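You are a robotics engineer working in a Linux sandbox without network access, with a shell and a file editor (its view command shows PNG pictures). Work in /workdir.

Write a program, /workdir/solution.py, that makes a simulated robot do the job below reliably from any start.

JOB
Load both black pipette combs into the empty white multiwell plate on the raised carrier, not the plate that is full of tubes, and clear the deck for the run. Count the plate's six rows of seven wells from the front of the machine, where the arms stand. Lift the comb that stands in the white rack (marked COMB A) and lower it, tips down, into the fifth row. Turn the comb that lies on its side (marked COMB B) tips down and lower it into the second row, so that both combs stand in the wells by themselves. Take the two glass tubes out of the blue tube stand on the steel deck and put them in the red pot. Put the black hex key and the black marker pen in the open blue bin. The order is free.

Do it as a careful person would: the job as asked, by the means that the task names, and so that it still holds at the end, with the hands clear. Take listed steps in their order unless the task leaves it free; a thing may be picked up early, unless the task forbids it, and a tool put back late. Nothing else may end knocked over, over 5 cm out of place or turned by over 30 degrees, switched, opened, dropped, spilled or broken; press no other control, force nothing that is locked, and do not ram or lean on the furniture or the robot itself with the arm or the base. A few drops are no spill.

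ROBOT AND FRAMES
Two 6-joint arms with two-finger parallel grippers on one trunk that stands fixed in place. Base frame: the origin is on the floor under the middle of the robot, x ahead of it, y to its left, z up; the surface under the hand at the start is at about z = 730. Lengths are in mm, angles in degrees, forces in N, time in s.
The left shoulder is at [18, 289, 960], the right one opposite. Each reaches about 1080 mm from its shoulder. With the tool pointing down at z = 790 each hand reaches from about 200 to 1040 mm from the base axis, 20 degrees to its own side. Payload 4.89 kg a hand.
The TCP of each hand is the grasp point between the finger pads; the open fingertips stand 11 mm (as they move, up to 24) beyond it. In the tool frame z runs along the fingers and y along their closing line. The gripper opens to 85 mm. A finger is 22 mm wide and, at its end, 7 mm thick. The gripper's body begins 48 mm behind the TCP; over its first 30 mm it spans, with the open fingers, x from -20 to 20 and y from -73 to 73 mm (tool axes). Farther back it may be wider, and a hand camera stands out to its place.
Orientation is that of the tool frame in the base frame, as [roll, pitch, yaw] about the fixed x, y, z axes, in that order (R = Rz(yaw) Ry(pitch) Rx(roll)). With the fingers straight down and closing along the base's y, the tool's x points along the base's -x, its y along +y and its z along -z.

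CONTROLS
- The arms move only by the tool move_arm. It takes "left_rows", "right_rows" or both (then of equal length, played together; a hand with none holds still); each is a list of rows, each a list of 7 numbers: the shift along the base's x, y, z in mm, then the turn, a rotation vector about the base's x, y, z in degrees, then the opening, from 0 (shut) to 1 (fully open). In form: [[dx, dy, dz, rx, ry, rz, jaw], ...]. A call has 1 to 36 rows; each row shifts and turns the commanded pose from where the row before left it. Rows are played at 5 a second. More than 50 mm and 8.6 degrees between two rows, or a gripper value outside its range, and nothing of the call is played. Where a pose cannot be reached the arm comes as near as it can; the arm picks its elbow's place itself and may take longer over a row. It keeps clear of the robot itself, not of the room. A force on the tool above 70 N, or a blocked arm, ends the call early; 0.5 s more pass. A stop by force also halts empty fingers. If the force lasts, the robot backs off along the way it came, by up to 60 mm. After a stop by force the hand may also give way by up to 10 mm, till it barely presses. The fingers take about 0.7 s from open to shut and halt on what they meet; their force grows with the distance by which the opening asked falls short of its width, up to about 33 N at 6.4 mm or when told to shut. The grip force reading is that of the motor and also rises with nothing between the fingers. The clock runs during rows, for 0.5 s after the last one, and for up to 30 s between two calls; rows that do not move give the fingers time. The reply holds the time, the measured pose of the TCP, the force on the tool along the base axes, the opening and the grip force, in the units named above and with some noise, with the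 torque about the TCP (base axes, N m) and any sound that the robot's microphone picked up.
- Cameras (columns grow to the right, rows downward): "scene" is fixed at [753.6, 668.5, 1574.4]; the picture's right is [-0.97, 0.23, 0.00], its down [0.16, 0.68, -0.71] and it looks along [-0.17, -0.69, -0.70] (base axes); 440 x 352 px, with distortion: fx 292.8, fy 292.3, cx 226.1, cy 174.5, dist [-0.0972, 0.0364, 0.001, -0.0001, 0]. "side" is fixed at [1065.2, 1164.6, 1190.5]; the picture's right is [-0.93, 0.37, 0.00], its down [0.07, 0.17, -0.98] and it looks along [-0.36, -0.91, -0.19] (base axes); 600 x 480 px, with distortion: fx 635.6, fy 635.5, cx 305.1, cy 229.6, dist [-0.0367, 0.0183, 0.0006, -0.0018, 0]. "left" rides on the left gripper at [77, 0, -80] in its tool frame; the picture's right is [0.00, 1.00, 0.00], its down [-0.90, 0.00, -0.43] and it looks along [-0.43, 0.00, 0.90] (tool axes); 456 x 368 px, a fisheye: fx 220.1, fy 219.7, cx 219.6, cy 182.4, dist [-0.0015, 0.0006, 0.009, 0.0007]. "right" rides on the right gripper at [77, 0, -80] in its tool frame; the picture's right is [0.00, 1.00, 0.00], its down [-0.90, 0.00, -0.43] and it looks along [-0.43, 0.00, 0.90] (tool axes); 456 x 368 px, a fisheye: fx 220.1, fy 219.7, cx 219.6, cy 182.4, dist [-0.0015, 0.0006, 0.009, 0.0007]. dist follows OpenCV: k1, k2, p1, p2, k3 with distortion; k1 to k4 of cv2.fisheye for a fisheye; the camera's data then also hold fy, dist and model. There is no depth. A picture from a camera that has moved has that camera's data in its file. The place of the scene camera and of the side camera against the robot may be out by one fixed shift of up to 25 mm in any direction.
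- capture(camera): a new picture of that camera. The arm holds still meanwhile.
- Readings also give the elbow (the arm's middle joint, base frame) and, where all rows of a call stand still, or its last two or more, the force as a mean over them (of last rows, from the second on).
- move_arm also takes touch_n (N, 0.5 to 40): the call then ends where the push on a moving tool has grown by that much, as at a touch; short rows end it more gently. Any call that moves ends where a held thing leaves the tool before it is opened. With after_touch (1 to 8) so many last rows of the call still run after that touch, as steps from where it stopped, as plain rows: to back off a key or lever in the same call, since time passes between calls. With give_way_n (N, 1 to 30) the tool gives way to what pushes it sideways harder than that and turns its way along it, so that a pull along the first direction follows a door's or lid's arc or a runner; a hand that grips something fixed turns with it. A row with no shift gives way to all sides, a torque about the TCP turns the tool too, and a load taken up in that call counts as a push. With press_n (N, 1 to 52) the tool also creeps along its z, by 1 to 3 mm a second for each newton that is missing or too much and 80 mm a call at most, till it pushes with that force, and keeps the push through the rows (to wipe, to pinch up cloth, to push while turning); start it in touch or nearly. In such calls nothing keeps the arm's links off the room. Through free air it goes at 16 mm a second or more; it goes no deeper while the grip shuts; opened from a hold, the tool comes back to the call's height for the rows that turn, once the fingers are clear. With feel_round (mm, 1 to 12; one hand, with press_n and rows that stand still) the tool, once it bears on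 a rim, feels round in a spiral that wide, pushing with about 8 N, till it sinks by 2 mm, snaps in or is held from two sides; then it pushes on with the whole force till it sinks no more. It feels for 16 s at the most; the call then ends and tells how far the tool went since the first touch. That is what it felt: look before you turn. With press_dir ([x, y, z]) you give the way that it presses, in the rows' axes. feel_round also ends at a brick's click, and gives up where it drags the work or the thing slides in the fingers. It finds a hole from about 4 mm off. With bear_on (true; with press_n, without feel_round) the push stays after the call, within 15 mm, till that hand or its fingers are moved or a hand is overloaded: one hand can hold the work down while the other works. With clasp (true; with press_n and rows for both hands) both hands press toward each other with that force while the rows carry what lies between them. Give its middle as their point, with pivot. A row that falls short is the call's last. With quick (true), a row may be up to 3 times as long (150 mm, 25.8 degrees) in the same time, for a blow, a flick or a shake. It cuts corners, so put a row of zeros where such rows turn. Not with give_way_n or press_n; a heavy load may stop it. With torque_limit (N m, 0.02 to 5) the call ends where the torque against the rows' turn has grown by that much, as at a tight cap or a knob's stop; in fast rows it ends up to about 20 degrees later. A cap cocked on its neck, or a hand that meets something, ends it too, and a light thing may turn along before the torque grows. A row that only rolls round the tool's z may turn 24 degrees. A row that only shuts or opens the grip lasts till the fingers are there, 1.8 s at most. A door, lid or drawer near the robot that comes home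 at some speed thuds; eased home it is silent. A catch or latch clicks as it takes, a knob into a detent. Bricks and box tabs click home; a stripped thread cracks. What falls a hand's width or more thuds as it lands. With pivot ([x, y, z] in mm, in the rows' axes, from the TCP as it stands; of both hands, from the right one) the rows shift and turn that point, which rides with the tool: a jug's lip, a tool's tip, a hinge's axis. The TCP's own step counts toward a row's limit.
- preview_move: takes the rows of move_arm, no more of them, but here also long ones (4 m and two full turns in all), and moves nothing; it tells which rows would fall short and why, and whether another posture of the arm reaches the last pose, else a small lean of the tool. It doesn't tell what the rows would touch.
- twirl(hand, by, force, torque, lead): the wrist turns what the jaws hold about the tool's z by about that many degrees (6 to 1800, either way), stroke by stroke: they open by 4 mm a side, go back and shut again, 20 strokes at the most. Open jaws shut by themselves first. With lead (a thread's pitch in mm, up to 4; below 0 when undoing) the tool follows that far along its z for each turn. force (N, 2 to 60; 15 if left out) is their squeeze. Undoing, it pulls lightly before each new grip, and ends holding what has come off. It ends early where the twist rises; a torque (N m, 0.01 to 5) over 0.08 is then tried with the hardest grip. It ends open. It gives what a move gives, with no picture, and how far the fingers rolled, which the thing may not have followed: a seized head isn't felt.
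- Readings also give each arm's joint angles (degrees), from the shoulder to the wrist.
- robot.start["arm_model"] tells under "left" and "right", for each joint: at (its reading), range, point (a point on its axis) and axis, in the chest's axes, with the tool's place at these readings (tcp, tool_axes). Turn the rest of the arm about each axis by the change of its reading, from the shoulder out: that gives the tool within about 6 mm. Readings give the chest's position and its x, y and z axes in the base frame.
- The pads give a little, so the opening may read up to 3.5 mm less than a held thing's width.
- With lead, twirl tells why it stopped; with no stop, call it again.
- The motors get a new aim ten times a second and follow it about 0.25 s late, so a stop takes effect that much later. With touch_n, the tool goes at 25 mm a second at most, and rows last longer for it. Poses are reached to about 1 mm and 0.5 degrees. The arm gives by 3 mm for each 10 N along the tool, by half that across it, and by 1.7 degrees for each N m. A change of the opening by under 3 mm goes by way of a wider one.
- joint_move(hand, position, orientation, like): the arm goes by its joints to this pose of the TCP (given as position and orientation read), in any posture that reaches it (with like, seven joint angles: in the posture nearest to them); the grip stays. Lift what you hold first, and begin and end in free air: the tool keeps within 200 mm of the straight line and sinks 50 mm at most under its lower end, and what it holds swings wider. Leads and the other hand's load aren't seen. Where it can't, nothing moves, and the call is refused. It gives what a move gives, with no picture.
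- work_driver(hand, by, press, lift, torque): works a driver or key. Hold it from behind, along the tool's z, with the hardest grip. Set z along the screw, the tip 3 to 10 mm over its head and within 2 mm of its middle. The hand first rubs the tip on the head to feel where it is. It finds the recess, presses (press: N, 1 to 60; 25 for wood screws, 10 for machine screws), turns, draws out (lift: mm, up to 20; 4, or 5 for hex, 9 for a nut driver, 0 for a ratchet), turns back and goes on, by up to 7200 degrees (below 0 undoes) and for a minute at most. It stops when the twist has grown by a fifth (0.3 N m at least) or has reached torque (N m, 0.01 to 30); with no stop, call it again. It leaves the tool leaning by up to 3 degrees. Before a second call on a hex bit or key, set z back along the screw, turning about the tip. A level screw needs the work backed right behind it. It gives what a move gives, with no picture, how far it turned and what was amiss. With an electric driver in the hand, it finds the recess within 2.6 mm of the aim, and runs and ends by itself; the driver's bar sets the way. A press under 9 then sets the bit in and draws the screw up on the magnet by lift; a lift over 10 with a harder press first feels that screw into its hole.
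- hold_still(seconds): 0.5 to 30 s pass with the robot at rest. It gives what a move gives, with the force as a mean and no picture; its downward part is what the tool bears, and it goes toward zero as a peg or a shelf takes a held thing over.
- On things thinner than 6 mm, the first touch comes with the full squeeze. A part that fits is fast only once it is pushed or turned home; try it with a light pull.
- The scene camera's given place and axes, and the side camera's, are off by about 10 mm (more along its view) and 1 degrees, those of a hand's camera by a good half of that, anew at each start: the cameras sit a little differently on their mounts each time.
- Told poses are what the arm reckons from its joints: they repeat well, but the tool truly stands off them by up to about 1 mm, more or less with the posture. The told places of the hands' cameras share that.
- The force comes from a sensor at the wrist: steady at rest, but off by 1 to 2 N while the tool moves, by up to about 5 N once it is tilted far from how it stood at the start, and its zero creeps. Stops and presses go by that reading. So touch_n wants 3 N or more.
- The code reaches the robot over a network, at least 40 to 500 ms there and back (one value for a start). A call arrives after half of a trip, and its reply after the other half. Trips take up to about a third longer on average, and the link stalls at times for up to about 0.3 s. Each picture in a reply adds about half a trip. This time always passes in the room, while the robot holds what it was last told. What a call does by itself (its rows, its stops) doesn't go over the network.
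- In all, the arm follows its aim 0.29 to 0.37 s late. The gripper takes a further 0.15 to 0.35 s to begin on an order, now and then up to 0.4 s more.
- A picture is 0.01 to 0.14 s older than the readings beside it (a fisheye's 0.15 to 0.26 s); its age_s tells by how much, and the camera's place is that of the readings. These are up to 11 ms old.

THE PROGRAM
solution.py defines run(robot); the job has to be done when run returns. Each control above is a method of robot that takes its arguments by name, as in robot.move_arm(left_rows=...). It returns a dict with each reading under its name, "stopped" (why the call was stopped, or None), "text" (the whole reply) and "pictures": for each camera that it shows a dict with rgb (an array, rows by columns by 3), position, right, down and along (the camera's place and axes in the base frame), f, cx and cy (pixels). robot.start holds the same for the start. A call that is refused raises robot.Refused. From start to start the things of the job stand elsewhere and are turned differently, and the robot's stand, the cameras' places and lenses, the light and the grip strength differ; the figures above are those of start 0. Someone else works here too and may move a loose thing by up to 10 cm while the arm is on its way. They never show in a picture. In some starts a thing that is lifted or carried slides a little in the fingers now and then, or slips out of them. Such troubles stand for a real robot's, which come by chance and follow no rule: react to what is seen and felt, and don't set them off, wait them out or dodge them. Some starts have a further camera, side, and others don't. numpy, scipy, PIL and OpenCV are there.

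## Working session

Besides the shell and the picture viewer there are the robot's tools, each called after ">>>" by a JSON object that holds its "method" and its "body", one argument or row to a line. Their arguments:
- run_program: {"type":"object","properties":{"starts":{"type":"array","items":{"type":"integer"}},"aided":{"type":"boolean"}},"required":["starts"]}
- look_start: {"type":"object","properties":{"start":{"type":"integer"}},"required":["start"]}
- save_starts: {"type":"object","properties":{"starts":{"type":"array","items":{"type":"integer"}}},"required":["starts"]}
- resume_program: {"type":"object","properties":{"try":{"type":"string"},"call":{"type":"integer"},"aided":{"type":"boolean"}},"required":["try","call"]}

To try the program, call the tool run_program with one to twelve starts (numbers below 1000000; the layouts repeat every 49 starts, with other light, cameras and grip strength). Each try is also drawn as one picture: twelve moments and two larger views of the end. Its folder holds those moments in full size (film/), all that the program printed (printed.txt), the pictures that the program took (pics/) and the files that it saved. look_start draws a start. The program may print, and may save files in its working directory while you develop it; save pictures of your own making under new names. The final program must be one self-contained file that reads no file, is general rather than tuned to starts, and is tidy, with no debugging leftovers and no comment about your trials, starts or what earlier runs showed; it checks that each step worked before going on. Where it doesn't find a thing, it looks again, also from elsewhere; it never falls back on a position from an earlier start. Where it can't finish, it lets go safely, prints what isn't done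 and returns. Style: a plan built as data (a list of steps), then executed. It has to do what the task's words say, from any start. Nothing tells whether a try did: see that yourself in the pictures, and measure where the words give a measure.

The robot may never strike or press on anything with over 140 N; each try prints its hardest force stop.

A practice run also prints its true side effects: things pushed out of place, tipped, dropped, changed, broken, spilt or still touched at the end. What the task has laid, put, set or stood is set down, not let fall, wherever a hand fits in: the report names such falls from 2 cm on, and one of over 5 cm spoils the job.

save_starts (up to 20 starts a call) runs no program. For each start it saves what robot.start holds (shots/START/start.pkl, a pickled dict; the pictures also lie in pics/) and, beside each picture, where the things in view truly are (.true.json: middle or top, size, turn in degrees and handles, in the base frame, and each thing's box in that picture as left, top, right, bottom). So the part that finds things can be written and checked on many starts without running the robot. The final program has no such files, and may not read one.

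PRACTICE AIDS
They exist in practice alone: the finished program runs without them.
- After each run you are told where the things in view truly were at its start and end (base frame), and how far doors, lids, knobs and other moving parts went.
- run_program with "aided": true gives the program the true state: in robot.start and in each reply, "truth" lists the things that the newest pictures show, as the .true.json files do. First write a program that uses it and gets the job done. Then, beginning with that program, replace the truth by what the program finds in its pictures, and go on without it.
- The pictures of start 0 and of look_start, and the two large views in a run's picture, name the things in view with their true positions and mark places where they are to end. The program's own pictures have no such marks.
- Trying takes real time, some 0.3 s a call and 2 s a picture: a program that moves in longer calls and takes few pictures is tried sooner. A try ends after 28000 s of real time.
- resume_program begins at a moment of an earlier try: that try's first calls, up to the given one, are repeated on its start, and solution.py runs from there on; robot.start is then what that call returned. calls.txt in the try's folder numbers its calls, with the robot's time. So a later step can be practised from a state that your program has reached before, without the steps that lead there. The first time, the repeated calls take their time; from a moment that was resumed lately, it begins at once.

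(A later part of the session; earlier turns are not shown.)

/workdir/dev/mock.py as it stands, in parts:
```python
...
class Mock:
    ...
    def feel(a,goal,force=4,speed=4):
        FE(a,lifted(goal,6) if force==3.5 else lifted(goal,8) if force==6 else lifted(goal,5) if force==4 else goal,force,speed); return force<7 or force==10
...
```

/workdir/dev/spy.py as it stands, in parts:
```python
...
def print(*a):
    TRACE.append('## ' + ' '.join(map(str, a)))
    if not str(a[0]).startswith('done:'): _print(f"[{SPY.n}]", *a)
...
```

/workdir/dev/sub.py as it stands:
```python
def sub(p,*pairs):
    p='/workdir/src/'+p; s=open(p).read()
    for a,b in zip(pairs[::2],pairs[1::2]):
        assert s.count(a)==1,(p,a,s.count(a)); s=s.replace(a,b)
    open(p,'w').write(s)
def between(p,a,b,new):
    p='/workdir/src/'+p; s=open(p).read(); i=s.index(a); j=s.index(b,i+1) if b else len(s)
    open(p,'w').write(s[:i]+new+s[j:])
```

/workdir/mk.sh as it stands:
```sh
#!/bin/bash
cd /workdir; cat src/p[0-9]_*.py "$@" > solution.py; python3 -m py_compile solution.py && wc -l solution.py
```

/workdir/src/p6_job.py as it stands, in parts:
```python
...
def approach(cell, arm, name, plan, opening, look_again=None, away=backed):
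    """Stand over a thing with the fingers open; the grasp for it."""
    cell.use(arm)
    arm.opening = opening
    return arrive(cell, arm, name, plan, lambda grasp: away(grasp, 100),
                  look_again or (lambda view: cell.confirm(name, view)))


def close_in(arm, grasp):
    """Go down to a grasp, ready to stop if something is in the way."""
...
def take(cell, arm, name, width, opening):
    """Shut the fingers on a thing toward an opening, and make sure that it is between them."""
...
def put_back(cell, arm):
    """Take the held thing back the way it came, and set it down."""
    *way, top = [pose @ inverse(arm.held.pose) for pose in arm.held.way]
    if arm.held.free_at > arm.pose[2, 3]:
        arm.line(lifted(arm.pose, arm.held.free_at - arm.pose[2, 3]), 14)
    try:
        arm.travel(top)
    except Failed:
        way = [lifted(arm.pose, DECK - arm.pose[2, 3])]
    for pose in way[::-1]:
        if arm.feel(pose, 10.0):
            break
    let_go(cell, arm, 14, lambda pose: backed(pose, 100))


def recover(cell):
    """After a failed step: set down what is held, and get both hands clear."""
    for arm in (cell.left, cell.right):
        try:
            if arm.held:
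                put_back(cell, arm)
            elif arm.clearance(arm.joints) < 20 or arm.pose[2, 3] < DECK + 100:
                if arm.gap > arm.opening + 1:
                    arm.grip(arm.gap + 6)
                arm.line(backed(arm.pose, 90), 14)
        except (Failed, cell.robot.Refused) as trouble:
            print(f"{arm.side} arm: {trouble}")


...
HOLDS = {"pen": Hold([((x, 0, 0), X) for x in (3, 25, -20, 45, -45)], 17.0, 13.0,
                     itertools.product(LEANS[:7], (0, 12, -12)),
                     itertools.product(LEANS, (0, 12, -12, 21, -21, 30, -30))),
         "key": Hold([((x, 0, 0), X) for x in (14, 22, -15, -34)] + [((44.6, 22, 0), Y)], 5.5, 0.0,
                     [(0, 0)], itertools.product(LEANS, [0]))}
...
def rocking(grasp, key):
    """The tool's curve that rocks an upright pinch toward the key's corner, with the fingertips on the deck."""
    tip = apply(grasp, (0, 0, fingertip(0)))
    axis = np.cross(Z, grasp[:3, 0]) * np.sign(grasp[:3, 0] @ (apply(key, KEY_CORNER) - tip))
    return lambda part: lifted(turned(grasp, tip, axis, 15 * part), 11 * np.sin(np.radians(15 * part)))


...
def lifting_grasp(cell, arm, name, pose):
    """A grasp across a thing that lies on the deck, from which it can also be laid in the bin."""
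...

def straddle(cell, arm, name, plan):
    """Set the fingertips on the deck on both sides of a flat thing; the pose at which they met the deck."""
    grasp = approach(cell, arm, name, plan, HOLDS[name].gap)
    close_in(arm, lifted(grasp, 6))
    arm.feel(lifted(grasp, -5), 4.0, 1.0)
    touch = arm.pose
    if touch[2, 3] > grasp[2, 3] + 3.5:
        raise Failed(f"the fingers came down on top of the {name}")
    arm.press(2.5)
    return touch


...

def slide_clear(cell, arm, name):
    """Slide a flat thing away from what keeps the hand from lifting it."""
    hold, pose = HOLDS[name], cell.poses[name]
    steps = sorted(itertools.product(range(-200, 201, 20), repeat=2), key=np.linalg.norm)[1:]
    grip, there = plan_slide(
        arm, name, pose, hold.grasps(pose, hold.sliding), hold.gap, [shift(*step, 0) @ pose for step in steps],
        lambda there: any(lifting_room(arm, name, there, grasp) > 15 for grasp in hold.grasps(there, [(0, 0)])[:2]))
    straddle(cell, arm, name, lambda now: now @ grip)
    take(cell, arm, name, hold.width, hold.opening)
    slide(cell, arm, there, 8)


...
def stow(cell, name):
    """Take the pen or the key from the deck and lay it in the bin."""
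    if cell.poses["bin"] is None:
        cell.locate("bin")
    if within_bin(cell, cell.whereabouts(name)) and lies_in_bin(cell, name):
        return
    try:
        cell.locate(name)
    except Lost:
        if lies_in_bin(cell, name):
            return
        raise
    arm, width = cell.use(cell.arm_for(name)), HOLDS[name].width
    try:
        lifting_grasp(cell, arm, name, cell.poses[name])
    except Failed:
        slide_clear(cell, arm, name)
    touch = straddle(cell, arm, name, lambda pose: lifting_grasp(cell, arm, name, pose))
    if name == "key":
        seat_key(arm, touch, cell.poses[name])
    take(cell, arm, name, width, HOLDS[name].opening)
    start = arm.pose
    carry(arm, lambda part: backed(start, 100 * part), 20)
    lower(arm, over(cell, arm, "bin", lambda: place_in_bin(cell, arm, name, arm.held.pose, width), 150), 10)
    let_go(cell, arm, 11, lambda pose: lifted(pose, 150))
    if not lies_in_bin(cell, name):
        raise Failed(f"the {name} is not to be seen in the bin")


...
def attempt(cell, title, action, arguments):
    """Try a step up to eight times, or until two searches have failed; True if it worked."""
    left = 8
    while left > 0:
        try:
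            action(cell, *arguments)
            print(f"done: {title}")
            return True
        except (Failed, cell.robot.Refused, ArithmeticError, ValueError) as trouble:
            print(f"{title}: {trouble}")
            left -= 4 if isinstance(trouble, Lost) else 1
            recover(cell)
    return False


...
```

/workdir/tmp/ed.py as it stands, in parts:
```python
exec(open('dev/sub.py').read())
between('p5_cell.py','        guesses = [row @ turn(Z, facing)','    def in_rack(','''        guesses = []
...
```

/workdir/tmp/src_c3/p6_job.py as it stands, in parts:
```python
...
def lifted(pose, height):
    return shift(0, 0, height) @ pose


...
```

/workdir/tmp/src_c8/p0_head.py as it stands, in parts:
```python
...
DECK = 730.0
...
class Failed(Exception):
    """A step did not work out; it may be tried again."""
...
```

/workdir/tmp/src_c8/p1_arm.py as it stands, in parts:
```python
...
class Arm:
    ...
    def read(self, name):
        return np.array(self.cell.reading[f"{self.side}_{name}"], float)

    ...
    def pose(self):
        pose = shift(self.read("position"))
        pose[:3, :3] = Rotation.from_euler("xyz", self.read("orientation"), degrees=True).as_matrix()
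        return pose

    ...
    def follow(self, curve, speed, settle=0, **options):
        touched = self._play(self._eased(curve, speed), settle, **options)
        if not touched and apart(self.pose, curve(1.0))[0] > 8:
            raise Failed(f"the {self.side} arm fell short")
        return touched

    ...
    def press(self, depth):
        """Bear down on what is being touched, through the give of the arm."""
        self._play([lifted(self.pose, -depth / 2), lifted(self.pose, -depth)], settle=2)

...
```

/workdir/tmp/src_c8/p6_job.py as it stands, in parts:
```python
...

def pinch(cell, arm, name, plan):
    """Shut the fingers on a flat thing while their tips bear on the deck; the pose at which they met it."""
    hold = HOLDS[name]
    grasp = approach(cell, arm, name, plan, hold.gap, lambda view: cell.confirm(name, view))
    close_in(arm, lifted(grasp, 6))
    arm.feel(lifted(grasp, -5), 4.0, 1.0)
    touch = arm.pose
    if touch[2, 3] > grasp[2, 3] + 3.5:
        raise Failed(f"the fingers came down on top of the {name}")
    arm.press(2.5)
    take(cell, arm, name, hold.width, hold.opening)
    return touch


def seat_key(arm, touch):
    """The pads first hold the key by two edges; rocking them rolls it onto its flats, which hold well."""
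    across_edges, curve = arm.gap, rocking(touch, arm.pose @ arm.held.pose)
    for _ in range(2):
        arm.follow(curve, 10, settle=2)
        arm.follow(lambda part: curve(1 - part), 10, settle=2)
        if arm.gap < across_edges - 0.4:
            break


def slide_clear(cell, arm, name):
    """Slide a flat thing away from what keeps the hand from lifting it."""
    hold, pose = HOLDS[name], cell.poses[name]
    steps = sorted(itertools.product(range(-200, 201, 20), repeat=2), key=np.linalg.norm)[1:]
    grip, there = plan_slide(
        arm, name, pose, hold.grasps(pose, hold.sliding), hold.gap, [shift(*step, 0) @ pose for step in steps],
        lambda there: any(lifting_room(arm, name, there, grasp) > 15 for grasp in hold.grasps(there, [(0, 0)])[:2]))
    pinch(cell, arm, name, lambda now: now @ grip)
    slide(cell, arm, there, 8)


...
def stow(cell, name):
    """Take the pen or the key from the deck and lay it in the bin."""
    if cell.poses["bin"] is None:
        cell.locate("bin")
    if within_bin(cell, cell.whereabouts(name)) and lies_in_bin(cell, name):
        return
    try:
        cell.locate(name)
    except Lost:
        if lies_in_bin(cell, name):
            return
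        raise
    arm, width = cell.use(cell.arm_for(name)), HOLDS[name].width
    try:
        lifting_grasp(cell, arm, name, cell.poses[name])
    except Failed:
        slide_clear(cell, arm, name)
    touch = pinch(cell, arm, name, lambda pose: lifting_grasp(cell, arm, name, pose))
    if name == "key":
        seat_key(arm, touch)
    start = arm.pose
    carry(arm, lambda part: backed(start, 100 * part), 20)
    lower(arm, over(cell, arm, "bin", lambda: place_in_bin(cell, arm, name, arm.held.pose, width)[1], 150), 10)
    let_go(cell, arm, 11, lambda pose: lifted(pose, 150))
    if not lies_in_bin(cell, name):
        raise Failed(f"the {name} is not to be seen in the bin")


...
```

>>> {"method": "run_program", "body": {
  "starts": [219,222],
  "aided": true
}}

```text
start 219: the program ran to its end; ended at 199 s after 93 calls; force stops 0; side effects: none; picture: runs/038_start219/film.png
truly, at the start (base frame, mm): pipette comb middle [650.0, 340.0, 815.0], turned -90.0 degrees; left plate fifth row top [926.0, -183.0, 964.0], turned -90.0 degrees; pipette comb middle [915.0, 91.0, 751.0], turned -82.0 degrees; left plate second row top [835.0, -183.0, 964.0], turned -90.0 degrees; glass tube middle [650.0, -236.0, 788.0], turned -90.0 degrees; reject pot middle [430.0, -524.0, 773.0], turned 127.0 degrees; glass tube middle [650.0, -308.0, 788.0], turned -90.0 degrees; hex key middle [478.0, -128.0, 732.0], turned -105.0 degrees; parts bin middle [445.0, 145.0, 792.0], turned 102.0 degrees; marker pen middle [471.0, -282.0, 739.0], turned 106.0 degrees; glass tube middle [805.0, -378.0, 955.0], turned -90.0 degrees; glass tube middle [805.0, -350.0, 955.0], turned -90.0 degrees; glass tube middle [805.0, -407.0, 955.0], turned -90.0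 degrees; glass tube middle [805.0, -435.0, 955.0], turned -90.0 degrees; glass tube middle [805.0, -464.0, 955.0], turned -90.0 degrees; glass tube middle [805.0, -492.0, 955.0], turned -90.0 degrees
truly, at the end (base frame, mm): pipette comb middle [650.0, 340.0, 815.0], turned -90.0 degrees; left plate fifth row top [926.0, -183.0, 964.0], turned -90.0 degrees; pipette comb middle [915.0, 91.0, 751.0], turned -82.0 degrees; left plate second row top [835.0, -183.0, 964.0], turned -90.0 degrees; glass tube middle [650.0, -236.0, 788.0], turned -90.0 degrees; reject pot middle [430.0, -524.0, 773.0], turned 127.0 degrees; glass tube middle [650.0, -308.0, 788.0], turned -90.0 degrees; hex key middle [483.0, -132.0, 732.0], turned -109.0 degrees; parts bin middle [445.0, 145.0, 792.0], turned 102.0 degrees; marker pen middle [471.0, -282.0, 739.0], turned 106.0 degrees; blue tube stand middle [650.0, -310.0, 755.0], turned -90.0 degrees; lint-free wipe middle [675.0, 87.0, 731.0], its own corners [[602.0, 166.0, 731.0], [598.0, 18.0, 732.0], [745.0, 11.0, 731.0], [749.0, 158.0, 731.0]], 100% lying open; glass tube middle [805.0, -350.0, 955.0], turned -90.0 degrees; glass tube middle [805.0, -378.0, 955.0], turned -90.0 degrees; spray bottle trigger middle [636.0, 802.0, 955.0], turned to -0.0 degrees (shut 0.0, open 20.0); multiwell plate middle [881.0, -183.0, 989.0], turned -90.0 degrees
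truly, parts that move: spray bottle trigger turns from 0 (shut) to 20 (open) degrees: -0 at the start, -0 to -0 on the way, -0 at the end; middle left machine door turns from 0 (shut) to 100 (open) degrees: 0 at the start, 0 to 0 on the way, 0 at the end
depth3: 6.3/42/F13 >6.3/41/F15 <5.7/41/F14 rel 5.7/41/F7 up 5.7/41/F-1
depth5.5: 6.3/42/F22 >6.3/41/F22 <5.7/41/F20 rel 5.7/41/F7 up 5.7/40/F-1
depth3: 6.3/42/F14 >6.3/41/F14 <5.7/41/F15 rel 5.7/41/F7 up 5.7/40/F-1
depth5.5: 6.3/41/F22 >6.3/41/F22 <5.7/41/F20 rel 5.7/41/F8 up 5.7/41/F-1
depth3: 6.3/41/F13 >6.3/41/F14 <5.7/41/F12 rel 5.7/41/F7 up 5.7/41/F-1
depth5.5: 6.3/42/F21 >6.3/41/F22 <5.7/40/F20 rel 5.7/41/F8 up 5.7/41/F-1

start 222: the program ran to its end; ended at 196 s after 93 calls; force stops 0; side effects: none; picture: runs/038_start222/film.png
truly, at the start (base frame, mm): pipette comb middle [600.0, 340.0, 815.0], turned -90.0 degrees; left plate fifth row top [876.0, -183.0, 964.0], turned -90.0 degrees; pipette comb middle [865.0, 91.0, 751.0], turned -82.0 degrees; left plate second row top [785.0, -183.0, 964.0], turned -90.0 degrees; glass tube middle [600.0, -236.0, 788.0], turned -90.0 degrees; reject pot middle [441.0, -483.0, 773.0], turned 170.0 degrees; glass tube middle [600.0, -308.0, 788.0], turned -90.0 degrees; hex key middle [621.0, -83.0, 732.0], turned -142.0 degrees; parts bin middle [393.0, 91.0, 792.0], turned 173.0 degrees; marker pen middle [317.0, -116.0, 739.0], turned 103.0 degrees; glass tube middle [755.0, -350.0, 955.0], turned -90.0 degrees; glass tube middle [755.0, -378.0, 955.0], turned -90.0 degrees; glass tube middle [755.0, -407.0, 955.0], turned -90.0 degrees; glass tube middle [786.0, -350.0, 955.0], turned -90.0 degrees; glass tube middle [755.0, -435.0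, 955.0], turned -90.0 degrees; glass tube middle [786.0, -379.0, 955.0], turned -90.0 degrees
truly, at the end (base frame, mm): pipette comb middle [600.0, 340.0, 815.0], turned -90.0 degrees; left plate fifth row top [876.0, -183.0, 964.0], turned -90.0 degrees; pipette comb middle [865.0, 91.0, 751.0], turned -82.0 degrees; left plate second row top [785.0, -183.0, 964.0], turned -90.0 degrees; glass tube middle [600.0, -236.0, 788.0], turned -90.0 degrees; reject pot middle [441.0, -483.0, 773.0], turned 170.0 degrees; glass tube middle [600.0, -308.0, 788.0], turned -90.0 degrees; hex key middle [626.0, -94.0, 732.0], turned -149.0 degrees; parts bin middle [393.0, 91.0, 792.0], turned 173.0 degrees; marker pen middle [317.0, -116.0, 739.0], turned 103.0 degrees; lint-free wipe middle [625.0, 87.0, 731.0], its own corners [[552.0, 166.0, 731.0], [548.0, 18.0, 732.0], [695.0, 11.0, 731.0], [699.0, 158.0, 731.0]], 100% lying open; blue tube stand middle [600.0, -310.0, 755.0], turned -90.0 degrees; multiwell plate middle [831.0, -183.0, 989.0], turned -90.0 degrees; glass tube middle [755.0, -350.0, 955.0], turned -90.0 degrees; lift column middle [831.0, -309.0, 720.0], slid to -0.0 (shut 0.0, open 120.0); plate carrier middle [831.0, -309.0, 968.0], turned to 0.0 degrees (shut 0.0, open 180.0)
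truly, parts that move: plate carrier turns from 0 (shut) to 180 (open) degrees: 0 at the start, 0 to 0 on the way, 0 at the end; lift column slides from 0 (shut) to 120 (open) mm: -0 at the start, -0 to -0 on the way, -0 at the end
depth3: 6.5/38/F12 >5.6/37/F11 <5.6/37/F13 rel 5.6/36/F6 up 5.6/37/F-0
depth5.5: 6.5/37/F20 >5.6/36/F19 <5.6/37/F18 rel 5.6/37/F7 up 5.6/36/F-1
depth3: 6.5/37/F12 >6.5/37/F12 <5.6/36/F15 rel 5.6/37/F7 up 5.6/36/F-0
depth5.5: 6.5/37/F19 >5.6/37/F19 <5.6/37/F18 rel 5.6/36/F7 up 5.6/37/F-1
depth3: 6.5/37/F12 >5.6/37/F12 <5.6/37/F13 rel 5.6/36/F7 up 5.6/36/F-0
depth5.5: 6.5/37/F20 >5.6/36/F18 <5.6/37/F17 rel 5.6/37/F6 up 5.6/37/F-1
```

```bash
cd /workdir && python3 - <<'EOF'
exec(open('dev/sub.py').read())
between('p6_job.py', 'def straddle(', 'def slide_clear(', '''def pinch(cell, arm, name, plan):
    """Shut the fingers on a flat thing while their tips bear on the deck."""
    hold = HOLDS[name]
    grasp = approach(cell, arm, name, plan, hold.gap)
    close_in(arm, lifted(grasp, 6))
    arm.feel(lifted(grasp, -5), 4.0, 1.0)
    if arm.pose[2, 3] > grasp[2, 3] + 3.5:
        raise Failed(f"the fingers came down on top of the {name}")
    arm.press(2.5)
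    take(cell, arm, name, hold.width, hold.opening)


def seat_key(arm):
    """The pads first hold the key by two edges; rocking them rolls it onto its flats, which hold well."""
    across_edges = arm.gap
    arm.press(4.5)                          # or the fingertips would climb onto the key
    for _ in range(3):
        curve = rocking(arm.pose, arm.pose @ arm.held.pose)
        arm.follow(curve, 10, settle=2)
        arm.follow(lambda part: curve(1 - part), 10, settle=2)
        if arm.gap < across_edges - 0.55:
            break
    arm.press(-4.5)


''')
sub('p6_job.py', '''    straddle(cell, arm, name, lambda now: now @ grip)
    take(cell, arm, name, hold.width, hold.opening)
''', '''    pinch(cell, arm, name, lambda now: now @ grip)
''', '''    touch = straddle(cell, arm, name, lambda pose: lifting_grasp(cell, arm, name, pose))
    if name == "key":
        seat_key(arm, touch, cell.poses[name])
    take(cell, arm, name, width, HOLDS[name].opening)
''', '''    pinch(cell, arm, name, lambda pose: lifting_grasp(cell, arm, name, pose))
    if name == "key":
        seat_key(arm)
''', '''    except Failed:
        way = [lifted(arm.pose, DECK - arm.pose[2, 3])]
''', '''    except Failed:
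        if not arm.held:
            raise
        way = [lifted(arm.pose, DECK - arm.pose[2, 3])]
''', '''        except (Failed, cell.robot.Refused) as trouble:
            print(f"{arm.side} arm: {trouble}")
''', '''        except Exception as trouble:
            print(f"{arm.side} arm: {trouble}")
''', '''        except (Failed, cell.robot.Refused, ArithmeticError, ValueError) as trouble:
''', '''        except Exception as trouble:
''')
EOF
./mk.sh && time python3 dev/mock.py 0 2 3 4 2>&1 | tail
```

```text
2029 solution.py
0 [ 881. -183.] 430s 137c 50p cpu27  T h0t7 T h0t7 Rkey:0,7 >8 Rpen:0,19 >5 RA:40,49 >85 [ 936. -183.]f0 LB:16,56 >70 [817. 141.]38 LB:16,74 >25 [ 845. -183.]f0 []
2 [ 781. -183.] 447s 141c 50p cpu25  T h0t7 T h0t7 Rkey:0,52 >8 Rpen:10,37 >5 RA:40,55 >85 [ 936. -183.]f0 LB:0,28 >75 [867.  91.]23 LB:16,28 >25 [ 845. -183.]f0 []
3 [ 881. -233.] 440s 136c 50p cpu26  T h0t7 T h0t7 Rkey:0,10 >8 Rpen:0,72 >5 RA:40,42 >85 [ 936. -183.]f0 LB:22,59 >59 [892. 166.]53 LB:19,40 >26 [ 845. -183.]f0 []
4 [ 881. -183.] 439s 137c 50p cpu29  T h0t7 T h0t7 Rkey:0,64 >8 Rpen:0,59 >5 RA:40,16 >85 [ 936. -183.]f0 LB:16,56 >70 [817. 141.]38 LB:16,74 >25 [ 845. -183.]f0 []
real	1m47.852s
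user	1m47.348s
sys	0m0.109s
```

```bash
cd /workdir && cp -r src tmp/src_c9 && ./mk.sh dev/spy.py
```

```text
2119 solution.py
```

>>> {"method": "run_program", "body": {
  "starts": [225,226,227,228,229,230,231,232,233,234],
  "aided": true
}}

```text
start 225: the program ran to its end; ended at 606 s after 200 calls; force stops 0; side effects: none; picture: runs/039_start225/film.png
truly, at the start (base frame, mm): pipette comb middle [600.0, 340.0, 815.0], turned -90.0 degrees; left plate fifth row top [876.0, -183.0, 964.0], turned -90.0 degrees; pipette comb middle [865.0, 91.0, 751.0], turned -82.0 degrees; left plate second row top [785.0, -183.0, 964.0], turned -90.0 degrees; glass tube middle [600.0, -236.0, 788.0], turned -90.0 degrees; reject pot middle [401.0, -381.0, 773.0], turned 16.0 degrees; glass tube middle [600.0, -308.0, 788.0], turned -90.0 degrees; hex key middle [512.0, -8.0, 732.0], turned 97.0 degrees; parts bin middle [410.0, 200.0, 792.0], turned 0.0 degrees; marker pen middle [454.0, -151.0, 739.0], turned -124.0 degrees; glass tube middle [755.0, -350.0, 955.0], turned -90.0 degrees; glass tube middle [755.0, -378.0, 955.0], turned -90.0 degrees; glass tube middle [755.0, -407.0, 955.0], turned -90.0 degrees; glass tube middle [786.0, -350.0, 955.0], turned -90.0 degrees; glass tube middle [786.0, -379.0, 955.0], turned -90.0 degrees; glass tube middle [755.0, -435.0, 955.0], turned -90.0 degrees
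truly, at the end (base frame, mm): pipette comb middle [894.0, -184.0, 1043.0], turned -90.0 degrees; pipette comb middle [803.0, -184.0, 1043.0], turned -90.0 degrees; left plate second row top [786.0, -184.0, 964.0], turned -90.0 degrees; glass tube middle [424.0, -384.0, 778.0], turned -117.0 degrees; reject pot middle [401.0, -381.0, 773.0], turned 16.0 degrees; glass tube middle [377.0, -378.0, 778.0], turned -118.0 degrees; hex key middle [393.0, 216.0, 736.0], turned 89.0 degrees; parts bin middle [410.0, 200.0, 792.0], turned 0.0 degrees; marker pen middle [419.0, 199.0, 742.0], turned 90.0 degrees; spray bottle trigger middle [586.0, 802.0, 955.0], turned to -0.0 degrees (shut 0.0, open 20.0)
truly, parts that move: plate carrier turns from 0 (shut) to 180 (open) degrees: 0 at the start, 0 to 0 on the way, -0 at the end; spray bottle trigger turns from 0 (shut) to 20 (open) degrees: -0 at the start, -0 to -0 on the way, -0 at the end; black feed screw turns from 0 (shut) to 360 (open) degrees: -0 at the start, -0 to -0 on the way, -0 at the end; digital scale tare button slides from 0 (shut) to 2 (open) mm: -0 at the start, -0 to -0 on the way, -0 at the end; lift column slides from 0 (shut) to 120 (open) mm: -0 at the start, -0 to -0 on the way, -0 at the end
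[200] the job is done

start 226: the program ran to its end; ended at 714 s after 250 calls; force stops 0; side effects: hex key was dropped, not set down; hex key was let fall 16 cm into its place; picture: runs/039_start226/film.png
truly, at the start (base frame, mm): pipette comb middle [550.0, 290.0, 815.0], turned -90.0 degrees; left plate fifth row top [826.0, -233.0, 964.0], turned -90.0 degrees; pipette comb middle [815.0, 41.0, 751.0], turned -82.0 degrees; left plate second row top [736.0, -233.0, 964.0], turned -90.0 degrees; glass tube middle [550.0, -286.0, 788.0], turned -90.0 degrees; reject pot middle [506.0, -551.0, 773.0], turned -63.0 degrees; glass tube middle [550.0, -358.0, 788.0], turned -90.0 degrees; hex key middle [430.0, -54.0, 732.0], turned -3.0 degrees; parts bin middle [360.0, 150.0, 792.0], turned 0.0 degrees; marker pen middle [302.0, -107.0, 739.0], turned -43.0 degrees; glass tube middle [705.0, -400.0, 955.0], turned -90.0 degrees; glass tube middle [705.0, -428.0, 955.0], turned -90.0 degrees; glass tube middle [705.0, -457.0, 955.0], turned -90.0 degrees; glass tube middle [736.0, -400.0, 955.0], turned -90.0 degrees; glass tube middle [736.0, -428.0, 955.0], turned -90.0 degrees; glass tube middle [705.0, -485.0, 955.0], turned -90.0 degrees
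truly, at the end (base frame, mm): pipette comb middle [844.0, -233.0, 1043.0], turned -90.0 degrees; pipette comb middle [753.0, -233.0, 1043.0], turned -90.0 degrees; left plate second row top [736.0, -233.0, 964.0], turned -90.0 degrees; glass tube middle [482.0, -550.0, 777.0], turned -122.0 degrees; reject pot middle [506.0, -551.0, 773.0], turned -63.0 degrees; glass tube middle [530.0, -550.0, 778.0], turned -119.0 degrees; hex key middle [320.0, 137.0, 736.0], turned 92.0 degrees; parts bin middle [360.0, 150.0, 792.0], turned 0.0 degrees; marker pen middle [360.0, 162.0, 743.0], turned 89.0 degrees; spray bottle trigger middle [536.0, 753.0, 955.0], turned to -0.0 degrees (shut 0.0, open 20.0); glass tube middle [705.0, -570.0, 955.0], turned -90.0 degrees; glass tube middle [705.0, -542.0, 955.0], turned -90.0 degrees
truly, parts that move: spray bottle trigger turns from 0 (shut) to 20 (open) degrees: -0 at the start, -0 to -0 on the way, -0 at the end; plate carrier turns from 0 (shut) to 180 (open) degrees: 0 at the start, 0 to 0 on the way, -0 at the end; black feed screw turns from 0 (shut) to 360 (open) degrees: -0 at the start, -0 to -0 on the way, -0 at the end; digital scale tare button slides from 0 (shut) to 2 (open) mm: -0 at the start, -0 to -0 on the way, -0 at the end; reset button slides from 0 (shut) to 4 (open) mm: -0 at the start, -0 to -0 on the way, -0 at the end; lift column slides from 0 (shut) to 120 (open) mm: -0 at the start, -0 to -0 on the way, -0 at the end; far left machine door turns from 0 (shut) to 100 (open) degrees: 0 at the start, 0 to 0 on the way, 0 at the end; middle left machine door turns from 0 (shut) to 100 (open) degrees: 0 at the start, 0 to 0 on the way, 0 at the end
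[111] hex key into the bin: the key slipped out of the fingers
[172] comb B into the second row: the comb B slipped out of the fingers
[173] comb B into the second row: stopped in row 1 (left hand): the held thing left the tool; the commanded pose is now the measured one
[195] comb B into the second row: the comb B slipped out of the fingers
[250] the job is done

start 227: the program ran to its end; ended at 553 s after 194 calls; force stops 0; side effects: none; picture: runs/039_start227/film.png
truly, at the start (base frame, mm): pipette comb middle [600.0, 390.0, 815.0], turned -90.0 degrees; left plate fifth row top [876.0, -133.0, 964.0], turned -90.0 degrees; pipette comb middle [865.0, 141.0, 751.0], turned -82.0 degrees; left plate second row top [786.0, -133.0, 964.0], turned -90.0 degrees; glass tube middle [600.0, -186.0, 788.0], turned -90.0 degrees; reject pot middle [438.0, -213.0, 773.0], turned -150.0 degrees; glass tube middle [600.0, -258.0, 788.0], turned -90.0 degrees; hex key middle [508.0, 1.0, 732.0], turned -148.0 degrees; parts bin middle [399.0, 199.0, 792.0], turned 92.0 degrees; marker pen middle [347.0, -63.0, 739.0], turned -86.0 degrees; glass tube middle [755.0, -300.0, 955.0], turned -90.0 degrees; glass tube middle [755.0, -328.0, 955.0], turned -90.0 degrees
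truly, at the end (base frame, mm): pipette comb middle [894.0, -133.0, 1043.0], turned -90.0 degrees; pipette comb middle [803.0, -133.0, 1043.0], turned -90.0 degrees; left plate second row top [786.0, -133.0, 964.0], turned -90.0 degrees; glass tube middle [415.0, -216.0, 778.0], turned -119.0 degrees; reject pot middle [438.0, -213.0, 773.0], turned -150.0 degrees; glass tube middle [461.0, -214.0, 778.0], turned -119.0 degrees; hex key middle [383.0, 214.0, 736.0], turned 0.0 degrees; parts bin middle [399.0, 199.0, 792.0], turned 92.0 degrees; marker pen middle [402.0, 201.0, 748.0], turned -178.0 degrees
truly, parts that move: spray bottle trigger turns from 0 (shut) to 20 (open) degrees: -0 at the start, -0 to -0 on the way, -0 at the end; plate carrier turns from 0 (shut) to 180 (open) degrees: 0 at the start, 0 to 0 on the way, -0 at the end; black feed screw turns from 0 (shut) to 360 (open) degrees: -0 at the start, -0 to -0 on the way, -0 at the end; digital scale tare button slides from 0 (shut) to 2 (open) mm: -0 at the start, -0 to -0 on the way, -0 at the end; lift column slides from 0 (shut) to 120 (open) mm: -0 at the start, -0 to -0 on the way, -0 at the end
[194] the job is done

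start 228: the program ran to its end; ended at 533 s after 191 calls; force stops 0; side effects: none; picture: runs/039_start228/film.png
truly, at the start (base frame, mm): pipette comb middle [650.0, 340.0, 815.0], turned -90.0 degrees; left plate fifth row top [926.0, -183.0, 964.0], turned -90.0 degrees; pipette comb middle [915.0, 91.0, 751.0], turned -82.0 degrees; left plate second row top [836.0, -183.0, 964.0], turned -90.0 degrees; glass tube middle [650.0, -236.0, 788.0], turned -90.0 degrees; reject pot middle [504.0, -514.0, 773.0], turned 85.0 degrees; glass tube middle [650.0, -308.0, 788.0], turned -90.0 degrees; hex key middle [547.0, -93.0, 732.0], turned 60.0 degrees; parts bin middle [448.0, 162.0, 792.0], turned -153.0 degrees; marker pen middle [529.0, -216.0, 739.0], turned 143.0 degrees
truly, at the end (base frame, mm): pipette comb middle [944.0, -183.0, 1043.0], turned -90.0 degrees; pipette comb middle [852.0, -183.0, 1043.0], turned -90.0 degrees; left plate second row top [836.0, -183.0, 964.0], turned -90.0 degrees; glass tube middle [528.0, -512.0, 778.0], turned -119.0 degrees; reject pot middle [504.0, -514.0, 773.0], turned 85.0 degrees; glass tube middle [481.0, -515.0, 777.0], turned -126.0 degrees; hex key middle [457.0, 181.0, 736.0], turned -64.0 degrees; parts bin middle [448.0, 162.0, 792.0], turned -153.0 degrees; marker pen middle [446.0, 163.0, 748.0], turned -62.0 degrees; spray bottle trigger middle [636.0, 803.0, 955.0], turned to -0.0 degrees (shut 0.0, open 20.0)
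truly, parts that move: spray bottle trigger turns from 0 (shut) to 20 (open) degrees: -0 at the start, -0 to -0 on the way, -0 at the end; plate carrier turns from 0 (shut) to 180 (open) degrees: 0 at the start, 0 to 0 on the way, -0 at the end; black feed screw turns from 0 (shut) to 360 (open) degrees: -0 at the start, -0 to -0 on the way, -0 at the end; digital scale tare button slides from 0 (shut) to 2 (open) mm: -0 at the start, -0 to -0 on the way, -0 at the end; reset button slides from 0 (shut) to 4 (open) mm: -0 at the start, -0 to -0 on the way, -0 at the end; feed button slides from 0 (shut) to 4 (open) mm: -0 at the start, -0 to -0 on the way, -0 at the end; main switch turns from 0 (shut) to 90 (open) degrees: 90 at the start, 90 to 90 on the way, 90 at the end; lift column slides from 0 (shut) to 120 (open) mm: -0 at the start, -0 to -0 on the way, -0 at the end
[191] the job is done

start 229: the program ran to its end; ended at 556 s after 193 calls; force stops 0; side effects: none; picture: runs/039_start229/film.png
truly, at the start (base frame, mm): pipette comb middle [550.0, 340.0, 815.0], turned -90.0 degrees; left plate fifth row top [826.0, -183.0, 964.0], turned -90.0 degrees; pipette comb middle [815.0, 91.0, 751.0], turned -82.0 degrees; left plate second row top [736.0, -183.0, 964.0], turned -90.0 degrees; glass tube middle [550.0, -236.0, 788.0], turned -90.0 degrees; reject pot middle [408.0, -411.0, 773.0], turned -70.0 degrees; glass tube middle [550.0, -308.0, 788.0], turned -90.0 degrees; hex key middle [325.0, -189.0, 732.0], turned 48.0 degrees; parts bin middle [378.0, 194.0, 792.0], turned 0.0 degrees; marker pen middle [298.0, -29.0, 739.0], turned 143.0 degrees; glass tube middle [705.0, -350.0, 955.0], turned -90.0 degrees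; glass tube middle [705.0, -378.0, 955.0], turned -90.0 degrees; glass tube middle [705.0, -407.0, 955.0], turned -90.0 degrees; glass tube middle [705.0, -435.0, 955.0], turned -90.0 degrees; glass tube middle [705.0, -463.0, 955.0], turned -90.0 degrees; glass tube middle [736.0, -350.0, 955.0], turned -90.0 degrees
truly, at the end (base frame, mm): pipette comb middle [844.0, -183.0, 1043.0], turned -90.0 degrees; pipette comb middle [753.0, -183.0, 1043.0], turned -90.0 degrees; left plate second row top [736.0, -183.0, 964.0], turned -90.0 degrees; glass tube middle [385.0, -411.0, 778.0], turned -119.0 degrees; reject pot middle [408.0, -411.0, 773.0], turned -70.0 degrees; glass tube middle [432.0, -409.0, 778.0], turned -117.0 degrees; hex key middle [360.0, 182.0, 736.0], turned 89.0 degrees; parts bin middle [378.0, 194.0, 792.0], turned 0.0 degrees; marker pen middle [387.0, 193.0, 742.0], turned 91.0 degrees; spray bottle trigger middle [536.0, 803.0, 955.0], turned to -0.0 degrees (shut 0.0, open 20.0); glass tube middle [705.0, -520.0, 955.0], turned -90.0 degrees
truly, parts that move: plate carrier turns from 0 (shut) to 180 (open) degrees: 0 at the start, 0 to 0 on the way, -0 at the end; spray bottle trigger turns from 0 (shut) to 20 (open) degrees: -0 at the start, -0 to -0 on the way, -0 at the end; black feed screw turns from 0 (shut) to 360 (open) degrees: -0 at the start, -0 to -0 on the way, -0 at the end; digital scale tare button slides from 0 (shut) to 2 (open) mm: -0 at the start, -0 to -0 on the way, -0 at the end; middle left machine door turns from 0 (shut) to 100 (open) degrees: 0 at the start, 0 to 0 on the way, 0 at the end; far left machine door turns from 0 (shut) to 100 (open) degrees: 0 at the start, 0 to 0 on the way, 0 at the end
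[193] the job is done

start 230: the program ran to its end; ended at 590 s after 200 calls; force stops 0; side effects: none; picture: runs/039_start230/film.png
truly, at the start (base frame, mm): pipette comb middle [650.0, 340.0, 815.0], turned -90.0 degrees; left plate fifth row top [926.0, -183.0, 964.0], turned -90.0 degrees; pipette comb middle [915.0, 91.0, 751.0], turned -82.0 degrees; left plate second row top [836.0, -183.0, 964.0], turned -90.0 degrees; glass tube middle [650.0, -236.0, 788.0], turned -90.0 degrees; reject pot middle [412.0, -489.0, 773.0], turned 152.0 degrees; glass tube middle [650.0, -308.0, 788.0], turned -90.0 degrees; hex key middle [697.0, -40.0, 732.0], turned -155.0 degrees; parts bin middle [483.0, 206.0, 792.0], turned 170.0 degrees; marker pen middle [488.0, -47.0, 739.0], turned 25.0 degrees; glass tube middle [805.0, -350.0, 955.0], turned -90.0 degrees; glass tube middle [805.0, -378.0, 955.0], turned -90.0 degrees; glass tube middle [805.0, -407.0, 955.0], turned -90.0 degrees; glass tube middle [805.0, -435.0, 955.0], turned -90.0 degrees; glass tube middle [836.0, -350.0, 955.0], turned -90.0 degrees; glass tube middle [805.0, -463.0, 955.0], turned -90.0 degrees
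truly, at the end (base frame, mm): pipette comb middle [944.0, -183.0, 1043.0], turned -90.0 degrees; pipette comb middle [853.0, -183.0, 1043.0], turned -90.0 degrees; left plate second row top [836.0, -183.0, 964.0], turned -90.0 degrees; glass tube middle [387.0, -489.0, 778.0], turned -119.0 degrees; reject pot middle [412.0, -489.0, 773.0], turned 152.0 degrees; glass tube middle [436.0, -492.0, 778.0], turned -128.0 degrees; hex key middle [460.0, 186.0, 736.0], turned 80.0 degrees; parts bin middle [483.0, 206.0, 792.0], turned 169.0 degrees; marker pen middle [488.0, 208.0, 744.0], turned -100.0 degrees; spray bottle trigger middle [636.0, 803.0, 955.0], turned to -0.0 degrees (shut 0.0, open 20.0)
truly, parts that move: spray bottle trigger turns from 0 (shut) to 20 (open) degrees: -0 at the start, -0 to -0 on the way, -0 at the end; plate carrier turns from 0 (shut) to 180 (open) degrees: 0 at the start, 0 to 0 on the way, -0 at the end; digital scale tare button slides from 0 (shut) to 2 (open) mm: -0 at the start, -0 to -0 on the way, -0 at the end; black feed screw turns from 0 (shut) to 360 (open) degrees: -0 at the start, -0 to -0 on the way, -0 at the end; reset button slides from 0 (shut) to 4 (open) mm: -0 at the start, -0 to -0 on the way, -0 at the end; feed button slides from 0 (shut) to 4 (open) mm: -0 at the start, -0 to -0 on the way, -0 at the end; main switch turns from 0 (shut) to 90 (open) degrees: 90 at the start, 90 to 90 on the way, 90 at the end; lift column slides from 0 (shut) to 120 (open) mm: -0 at the start, -0 to -0 on the way, -0 at the end
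[200] the job is done

start 231: the program ran to its end; ended at 569 s after 208 calls; force stops 0; side effects: none; picture: runs/039_start231/film.png
truly, at the start (base frame, mm): pipette comb middle [600.0, 390.0, 815.0], turned -90.0 degrees; left plate fifth row top [876.0, -133.0, 964.0], turned -90.0 degrees; pipette comb middle [865.0, 141.0, 751.0], turned -82.0 degrees; left plate second row top [785.0, -133.0, 964.0], turned -90.0 degrees; glass tube middle [600.0, -186.0, 788.0], turned -90.0 degrees; reject pot middle [462.0, -400.0, 773.0], turned -158.0 degrees; glass tube middle [600.0, -258.0, 788.0], turned -90.0 degrees; hex key middle [683.0, -146.0, 732.0], turned -78.0 degrees; parts bin middle [375.0, 241.0, 792.0], turned -179.0 degrees; marker pen middle [421.0, -170.0, 739.0], turned -94.0 degrees
truly, at the end (base frame, mm): pipette comb middle [894.0, -133.0, 1043.0], turned -90.0 degrees; pipette comb middle [803.0, -133.0, 1043.0], turned -90.0 degrees; left plate second row top [786.0, -133.0, 964.0], turned -90.0 degrees; glass tube middle [438.0, -402.0, 777.0], turned -162.0 degrees; reject pot middle [462.0, -400.0, 773.0], turned -158.0 degrees; glass tube middle [485.0, -400.0, 778.0], turned -135.0 degrees; hex key middle [358.0, 275.0, 736.0], turned 91.0 degrees; parts bin middle [375.0, 241.0, 792.0], turned -179.0 degrees; marker pen middle [384.0, 244.0, 744.0], turned -90.0 degrees; spray bottle trigger middle [586.0, 852.0, 955.0], turned to -0.0 degrees (shut 0.0, open 20.0)
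truly, parts that move: spray bottle trigger turns from 0 (shut) to 20 (open) degrees: -0 at the start, -0 to -0 on the way, -0 at the end; plate carrier turns from 0 (shut) to 180 (open) degrees: 0 at the start, 0 to 0 on the way, -0 at the end; black feed screw turns from 0 (shut) to 360 (open) degrees: -0 at the start, -0 to -0 on the way, -0 at the end; digital scale tare button slides from 0 (shut) to 2 (open) mm: -0 at the start, -0 to -0 on the way, -0 at the end; lift column slides from 0 (shut) to 120 (open) mm: -0 at the start, -0 to -0 on the way, -0 at the end; reset button slides from 0 (shut) to 4 (open) mm: -0 at the start, -0 to -0 on the way, -0 at the end; far left machine door turns from 0 (shut) to 100 (open) degrees: 0 at the start, 0 to 0 on the way, 0 at the end; middle left machine door turns from 0 (shut) to 100 (open) degrees: 0 at the start, 0 to 0 on the way, 0 at the end
[103] hex key into the bin: the fingers missed the key
[208] the job is done

start 232: the program ran to its end; ended at 778 s after 257 calls; force stops 0; side effects: none; picture: runs/039_start232/film.png
truly, at the start (base frame, mm): pipette comb middle [600.0, 340.0, 815.0], turned -90.0 degrees; left plate fifth row top [876.0, -183.0, 964.0], turned -90.0 degrees; pipette comb middle [865.0, 91.0, 751.0], turned -82.0 degrees; left plate second row top [786.0, -183.0, 964.0], turned -90.0 degrees; glass tube middle [600.0, -236.0, 788.0], turned -90.0 degrees; reject pot middle [434.0, -446.0, 773.0], turned 99.0 degrees; glass tube middle [600.0, -308.0, 788.0], turned -90.0 degrees; hex key middle [491.0, -34.0, 732.0], turned -108.0 degrees; parts bin middle [439.0, 157.0, 792.0], turned -16.0 degrees; marker pen middle [603.0, -103.0, 739.0], turned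 -26.0 degrees; glass tube middle [755.0, -350.0, 955.0], turned -90.0 degrees; glass tube middle [755.0, -378.0, 955.0], turned -90.0 degrees; glass tube middle [755.0, -407.0, 955.0], turned -90.0 degrees; glass tube middle [755.0, -435.0, 955.0], turned -90.0 degrees; glass tube middle [755.0, -463.0, 955.0], turned -90.0 degrees; glass tube middle [786.0, -350.0, 955.0], turned -90.0 degrees
truly, at the end (base frame, mm): pipette comb middle [894.0, -183.0, 1043.0], turned -90.0 degrees; pipette comb middle [803.0, -183.0, 1043.0], turned -90.0 degrees; left plate second row top [786.0, -183.0, 964.0], turned -90.0 degrees; glass tube middle [458.0, -447.0, 778.0], turned -119.0 degrees; reject pot middle [434.0, -446.0, 773.0], turned 99.0 degrees; glass tube middle [410.0, -444.0, 778.0], turned -119.0 degrees; hex key middle [408.0, 231.0, 736.0], turned -105.0 degrees; parts bin middle [439.0, 157.0, 792.0], turned -16.0 degrees; marker pen middle [440.0, 161.0, 744.0], turned -106.0 degrees; spray bottle trigger middle [586.0, 803.0, 955.0], turned to -0.0 degrees (shut 0.0, open 20.0)
truly, parts that move: spray bottle trigger turns from 0 (shut) to 20 (open) degrees: -0 at the start, -0 to -0 on the way, -0 at the end; plate carrier turns from 0 (shut) to 180 (open) degrees: 0 at the start, 0 to 0 on the way, -0 at the end; black feed screw turns from 0 (shut) to 360 (open) degrees: -0 at the start, -0 to -0 on the way, -0 at the end; digital scale tare button slides from 0 (shut) to 2 (open) mm: -0 at the start, -0 to -0 on the way, -0 at the end; reset button slides from 0 (shut) to 4 (open) mm: -0 at the start, -0 to -0 on the way, -0 at the end; lift column slides from 0 (shut) to 120 (open) mm: -0 at the start, -0 to -0 on the way, -0 at the end; middle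 left machine door turns from 0 (shut) to 100 (open) degrees: 0 at the start, 0 to 0 on the way, 0 at the end; far left machine door turns from 0 (shut) to 100 (open) degrees: 0 at the start, 0 to 0 on the way, 0 at the end
[116] hex key into the bin: the key slipped out of the fingers
[131] marker pen into the bin: the pen slipped out of the fingers
[197] comb B into the second row: the comb B slipped out of the fingers
[198] comb B into the second row: stopped in row 1 (left hand): the held thing left the tool; the commanded pose is now the measured one
[218] comb B into the second row: the comb B slipped out of the fingers
[257] the job is done

start 233: the program ran to its end; ended at 671 s after 233 calls; force stops 0; side effects: none; picture: runs/039_start233/film.png
truly, at the start (base frame, mm): pipette comb middle [600.0, 390.0, 815.0], turned -90.0 degrees; left plate fifth row top [876.0, -133.0, 964.0], turned -90.0 degrees; pipette comb middle [865.0, 141.0, 751.0], turned -82.0 degrees; left plate second row top [785.0, -133.0, 964.0], turned -90.0 degrees; glass tube middle [600.0, -186.0, 788.0], turned -90.0 degrees; reject pot middle [337.0, -229.0, 773.0], turned 12.0 degrees; glass tube middle [600.0, -258.0, 788.0], turned -90.0 degrees; hex key middle [536.0, -96.0, 732.0], turned 23.0 degrees; parts bin middle [392.0, 208.0, 792.0], turned 107.0 degrees; marker pen middle [542.0, -15.0, 739.0], turned 175.0 degrees; glass tube middle [755.0, -300.0, 955.0], turned -90.0 degrees; glass tube middle [755.0, -328.0, 955.0], turned -90.0 degrees; glass tube middle [755.0, -357.0, 955.0], turned -90.0 degrees; glass tube middle [755.0, -385.0, 955.0], turned -90.0 degrees; glass tube middle [786.0, -300.0, 955.0], turned -90.0 degrees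; glass tube middle [786.0, -329.0, 955.0], turned -90.0 degrees
truly, at the end (base frame, mm): pipette comb middle [894.0, -133.0, 1043.0], turned -90.0 degrees; pipette comb middle [803.0, -133.0, 1043.0], turned -90.0 degrees; left plate second row top [786.0, -133.0, 964.0], turned -90.0 degrees; glass tube middle [361.0, -225.0, 778.0], turned -114.0 degrees; reject pot middle [337.0, -229.0, 773.0], turned 12.0 degrees; glass tube middle [313.0, -231.0, 778.0], turned -111.0 degrees; hex key middle [410.0, 193.0, 736.0], turned -163.0 degrees; parts bin middle [392.0, 208.0, 792.0], turned 107.0 degrees; marker pen middle [393.0, 214.0, 744.0], turned -163.0 degrees
truly, parts that move: plate carrier turns from 0 (shut) to 180 (open) degrees: 0 at the start, 0 to 0 on the way, -0 at the end; spray bottle trigger turns from 0 (shut) to 20 (open) degrees: -0 at the start, -0 to -0 on the way, -0 at the end; black feed screw turns from 0 (shut) to 360 (open) degrees: -0 at the start, -0 to -0 on the way, -0 at the end; digital scale tare button slides from 0 (shut) to 2 (open) mm: -0 at the start, -0 to -0 on the way, -0 at the end; middle left machine door turns from 0 (shut) to 100 (open) degrees: 0 at the start, 0 to 0 on the way, 0 at the end; lift column slides from 0 (shut) to 120 (open) mm: -0 at the start, -0 to -0 on the way, -0 at the end
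[110] hex key into the bin: the key slipped out of the fingers
[130] hex key into the bin: the key slipped out of the fingers
[233] the job is done

start 234: the program ran to its end; ended at 608 s after 202 calls; force stops 0; side effects: none; picture: runs/039_start234/film.png
truly, at the start (base frame, mm): pipette comb middle [650.0, 340.0, 815.0], turned -90.0 degrees; left plate fifth row top [926.0, -183.0, 964.0], turned -90.0 degrees; pipette comb middle [915.0, 91.0, 751.0], turned -82.0 degrees; left plate second row top [835.0, -183.0, 964.0], turned -90.0 degrees; glass tube middle [650.0, -236.0, 788.0], turned -90.0 degrees; reject pot middle [446.0, -498.0, 773.0], turned 112.0 degrees; glass tube middle [650.0, -308.0, 788.0], turned -90.0 degrees; hex key middle [723.0, -163.0, 732.0], turned -150.0 degrees; parts bin middle [440.0, 121.0, 792.0], turned 120.0 degrees; marker pen middle [398.0, -126.0, 739.0], turned -27.0 degrees; glass tube middle [805.0, -350.0, 955.0], turned -90.0 degrees; glass tube middle [805.0, -378.0, 955.0], turned -90.0 degrees; glass tube middle [805.0, -407.0, 955.0], turned -90.0 degrees
truly, at the end (base frame, mm): pipette comb middle [944.0, -184.0, 1043.0], turned -90.0 degrees; pipette comb middle [853.0, -184.0, 1043.0], turned -90.0 degrees; left plate second row top [836.0, -184.0, 964.0], turned -90.0 degrees; glass tube middle [469.0, -501.0, 778.0], turned -119.0 degrees; reject pot middle [446.0, -498.0, 773.0], turned 112.0 degrees; glass tube middle [423.0, -501.0, 778.0], turned -118.0 degrees; hex key middle [421.0, 129.0, 736.0], turned 28.0 degrees; parts bin middle [440.0, 121.0, 792.0], turned 120.0 degrees; marker pen middle [460.0, 93.0, 742.0], turned -149.0 degrees; spray bottle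 trigger middle [636.0, 802.0, 955.0], turned to -0.0 degrees (shut 0.0, open 20.0)
truly, parts that move: spray bottle trigger turns from 0 (shut) to 20 (open) degrees: -0 at the start, -0 to -0 on the way, -0 at the end; plate carrier turns from 0 (shut) to 180 (open) degrees: 0 at the start, 0 to 0 on the way, -0 at the end; digital scale tare button slides from 0 (shut) to 2 (open) mm: -0 at the start, -0 to -0 on the way, -0 at the end; black feed screw turns from 0 (shut) to 360 (open) degrees: -0 at the start, -0 to -0 on the way, -0 at the end; reset button slides from 0 (shut) to 4 (open) mm: -0 at the start, -0 to -0 on the way, -0 at the end; feed button slides from 0 (shut) to 4 (open) mm: -0 at the start, -0 to -0 on the way, -0 at the end; main switch turns from 0 (shut) to 90 (open) degrees: 90 at the start, 90 to 90 on the way, 90 at the end; lift column slides from 0 (shut) to 120 (open) mm: -0 at the start, -0 to -0 on the way, -0 at the end
[202] the job is done
```

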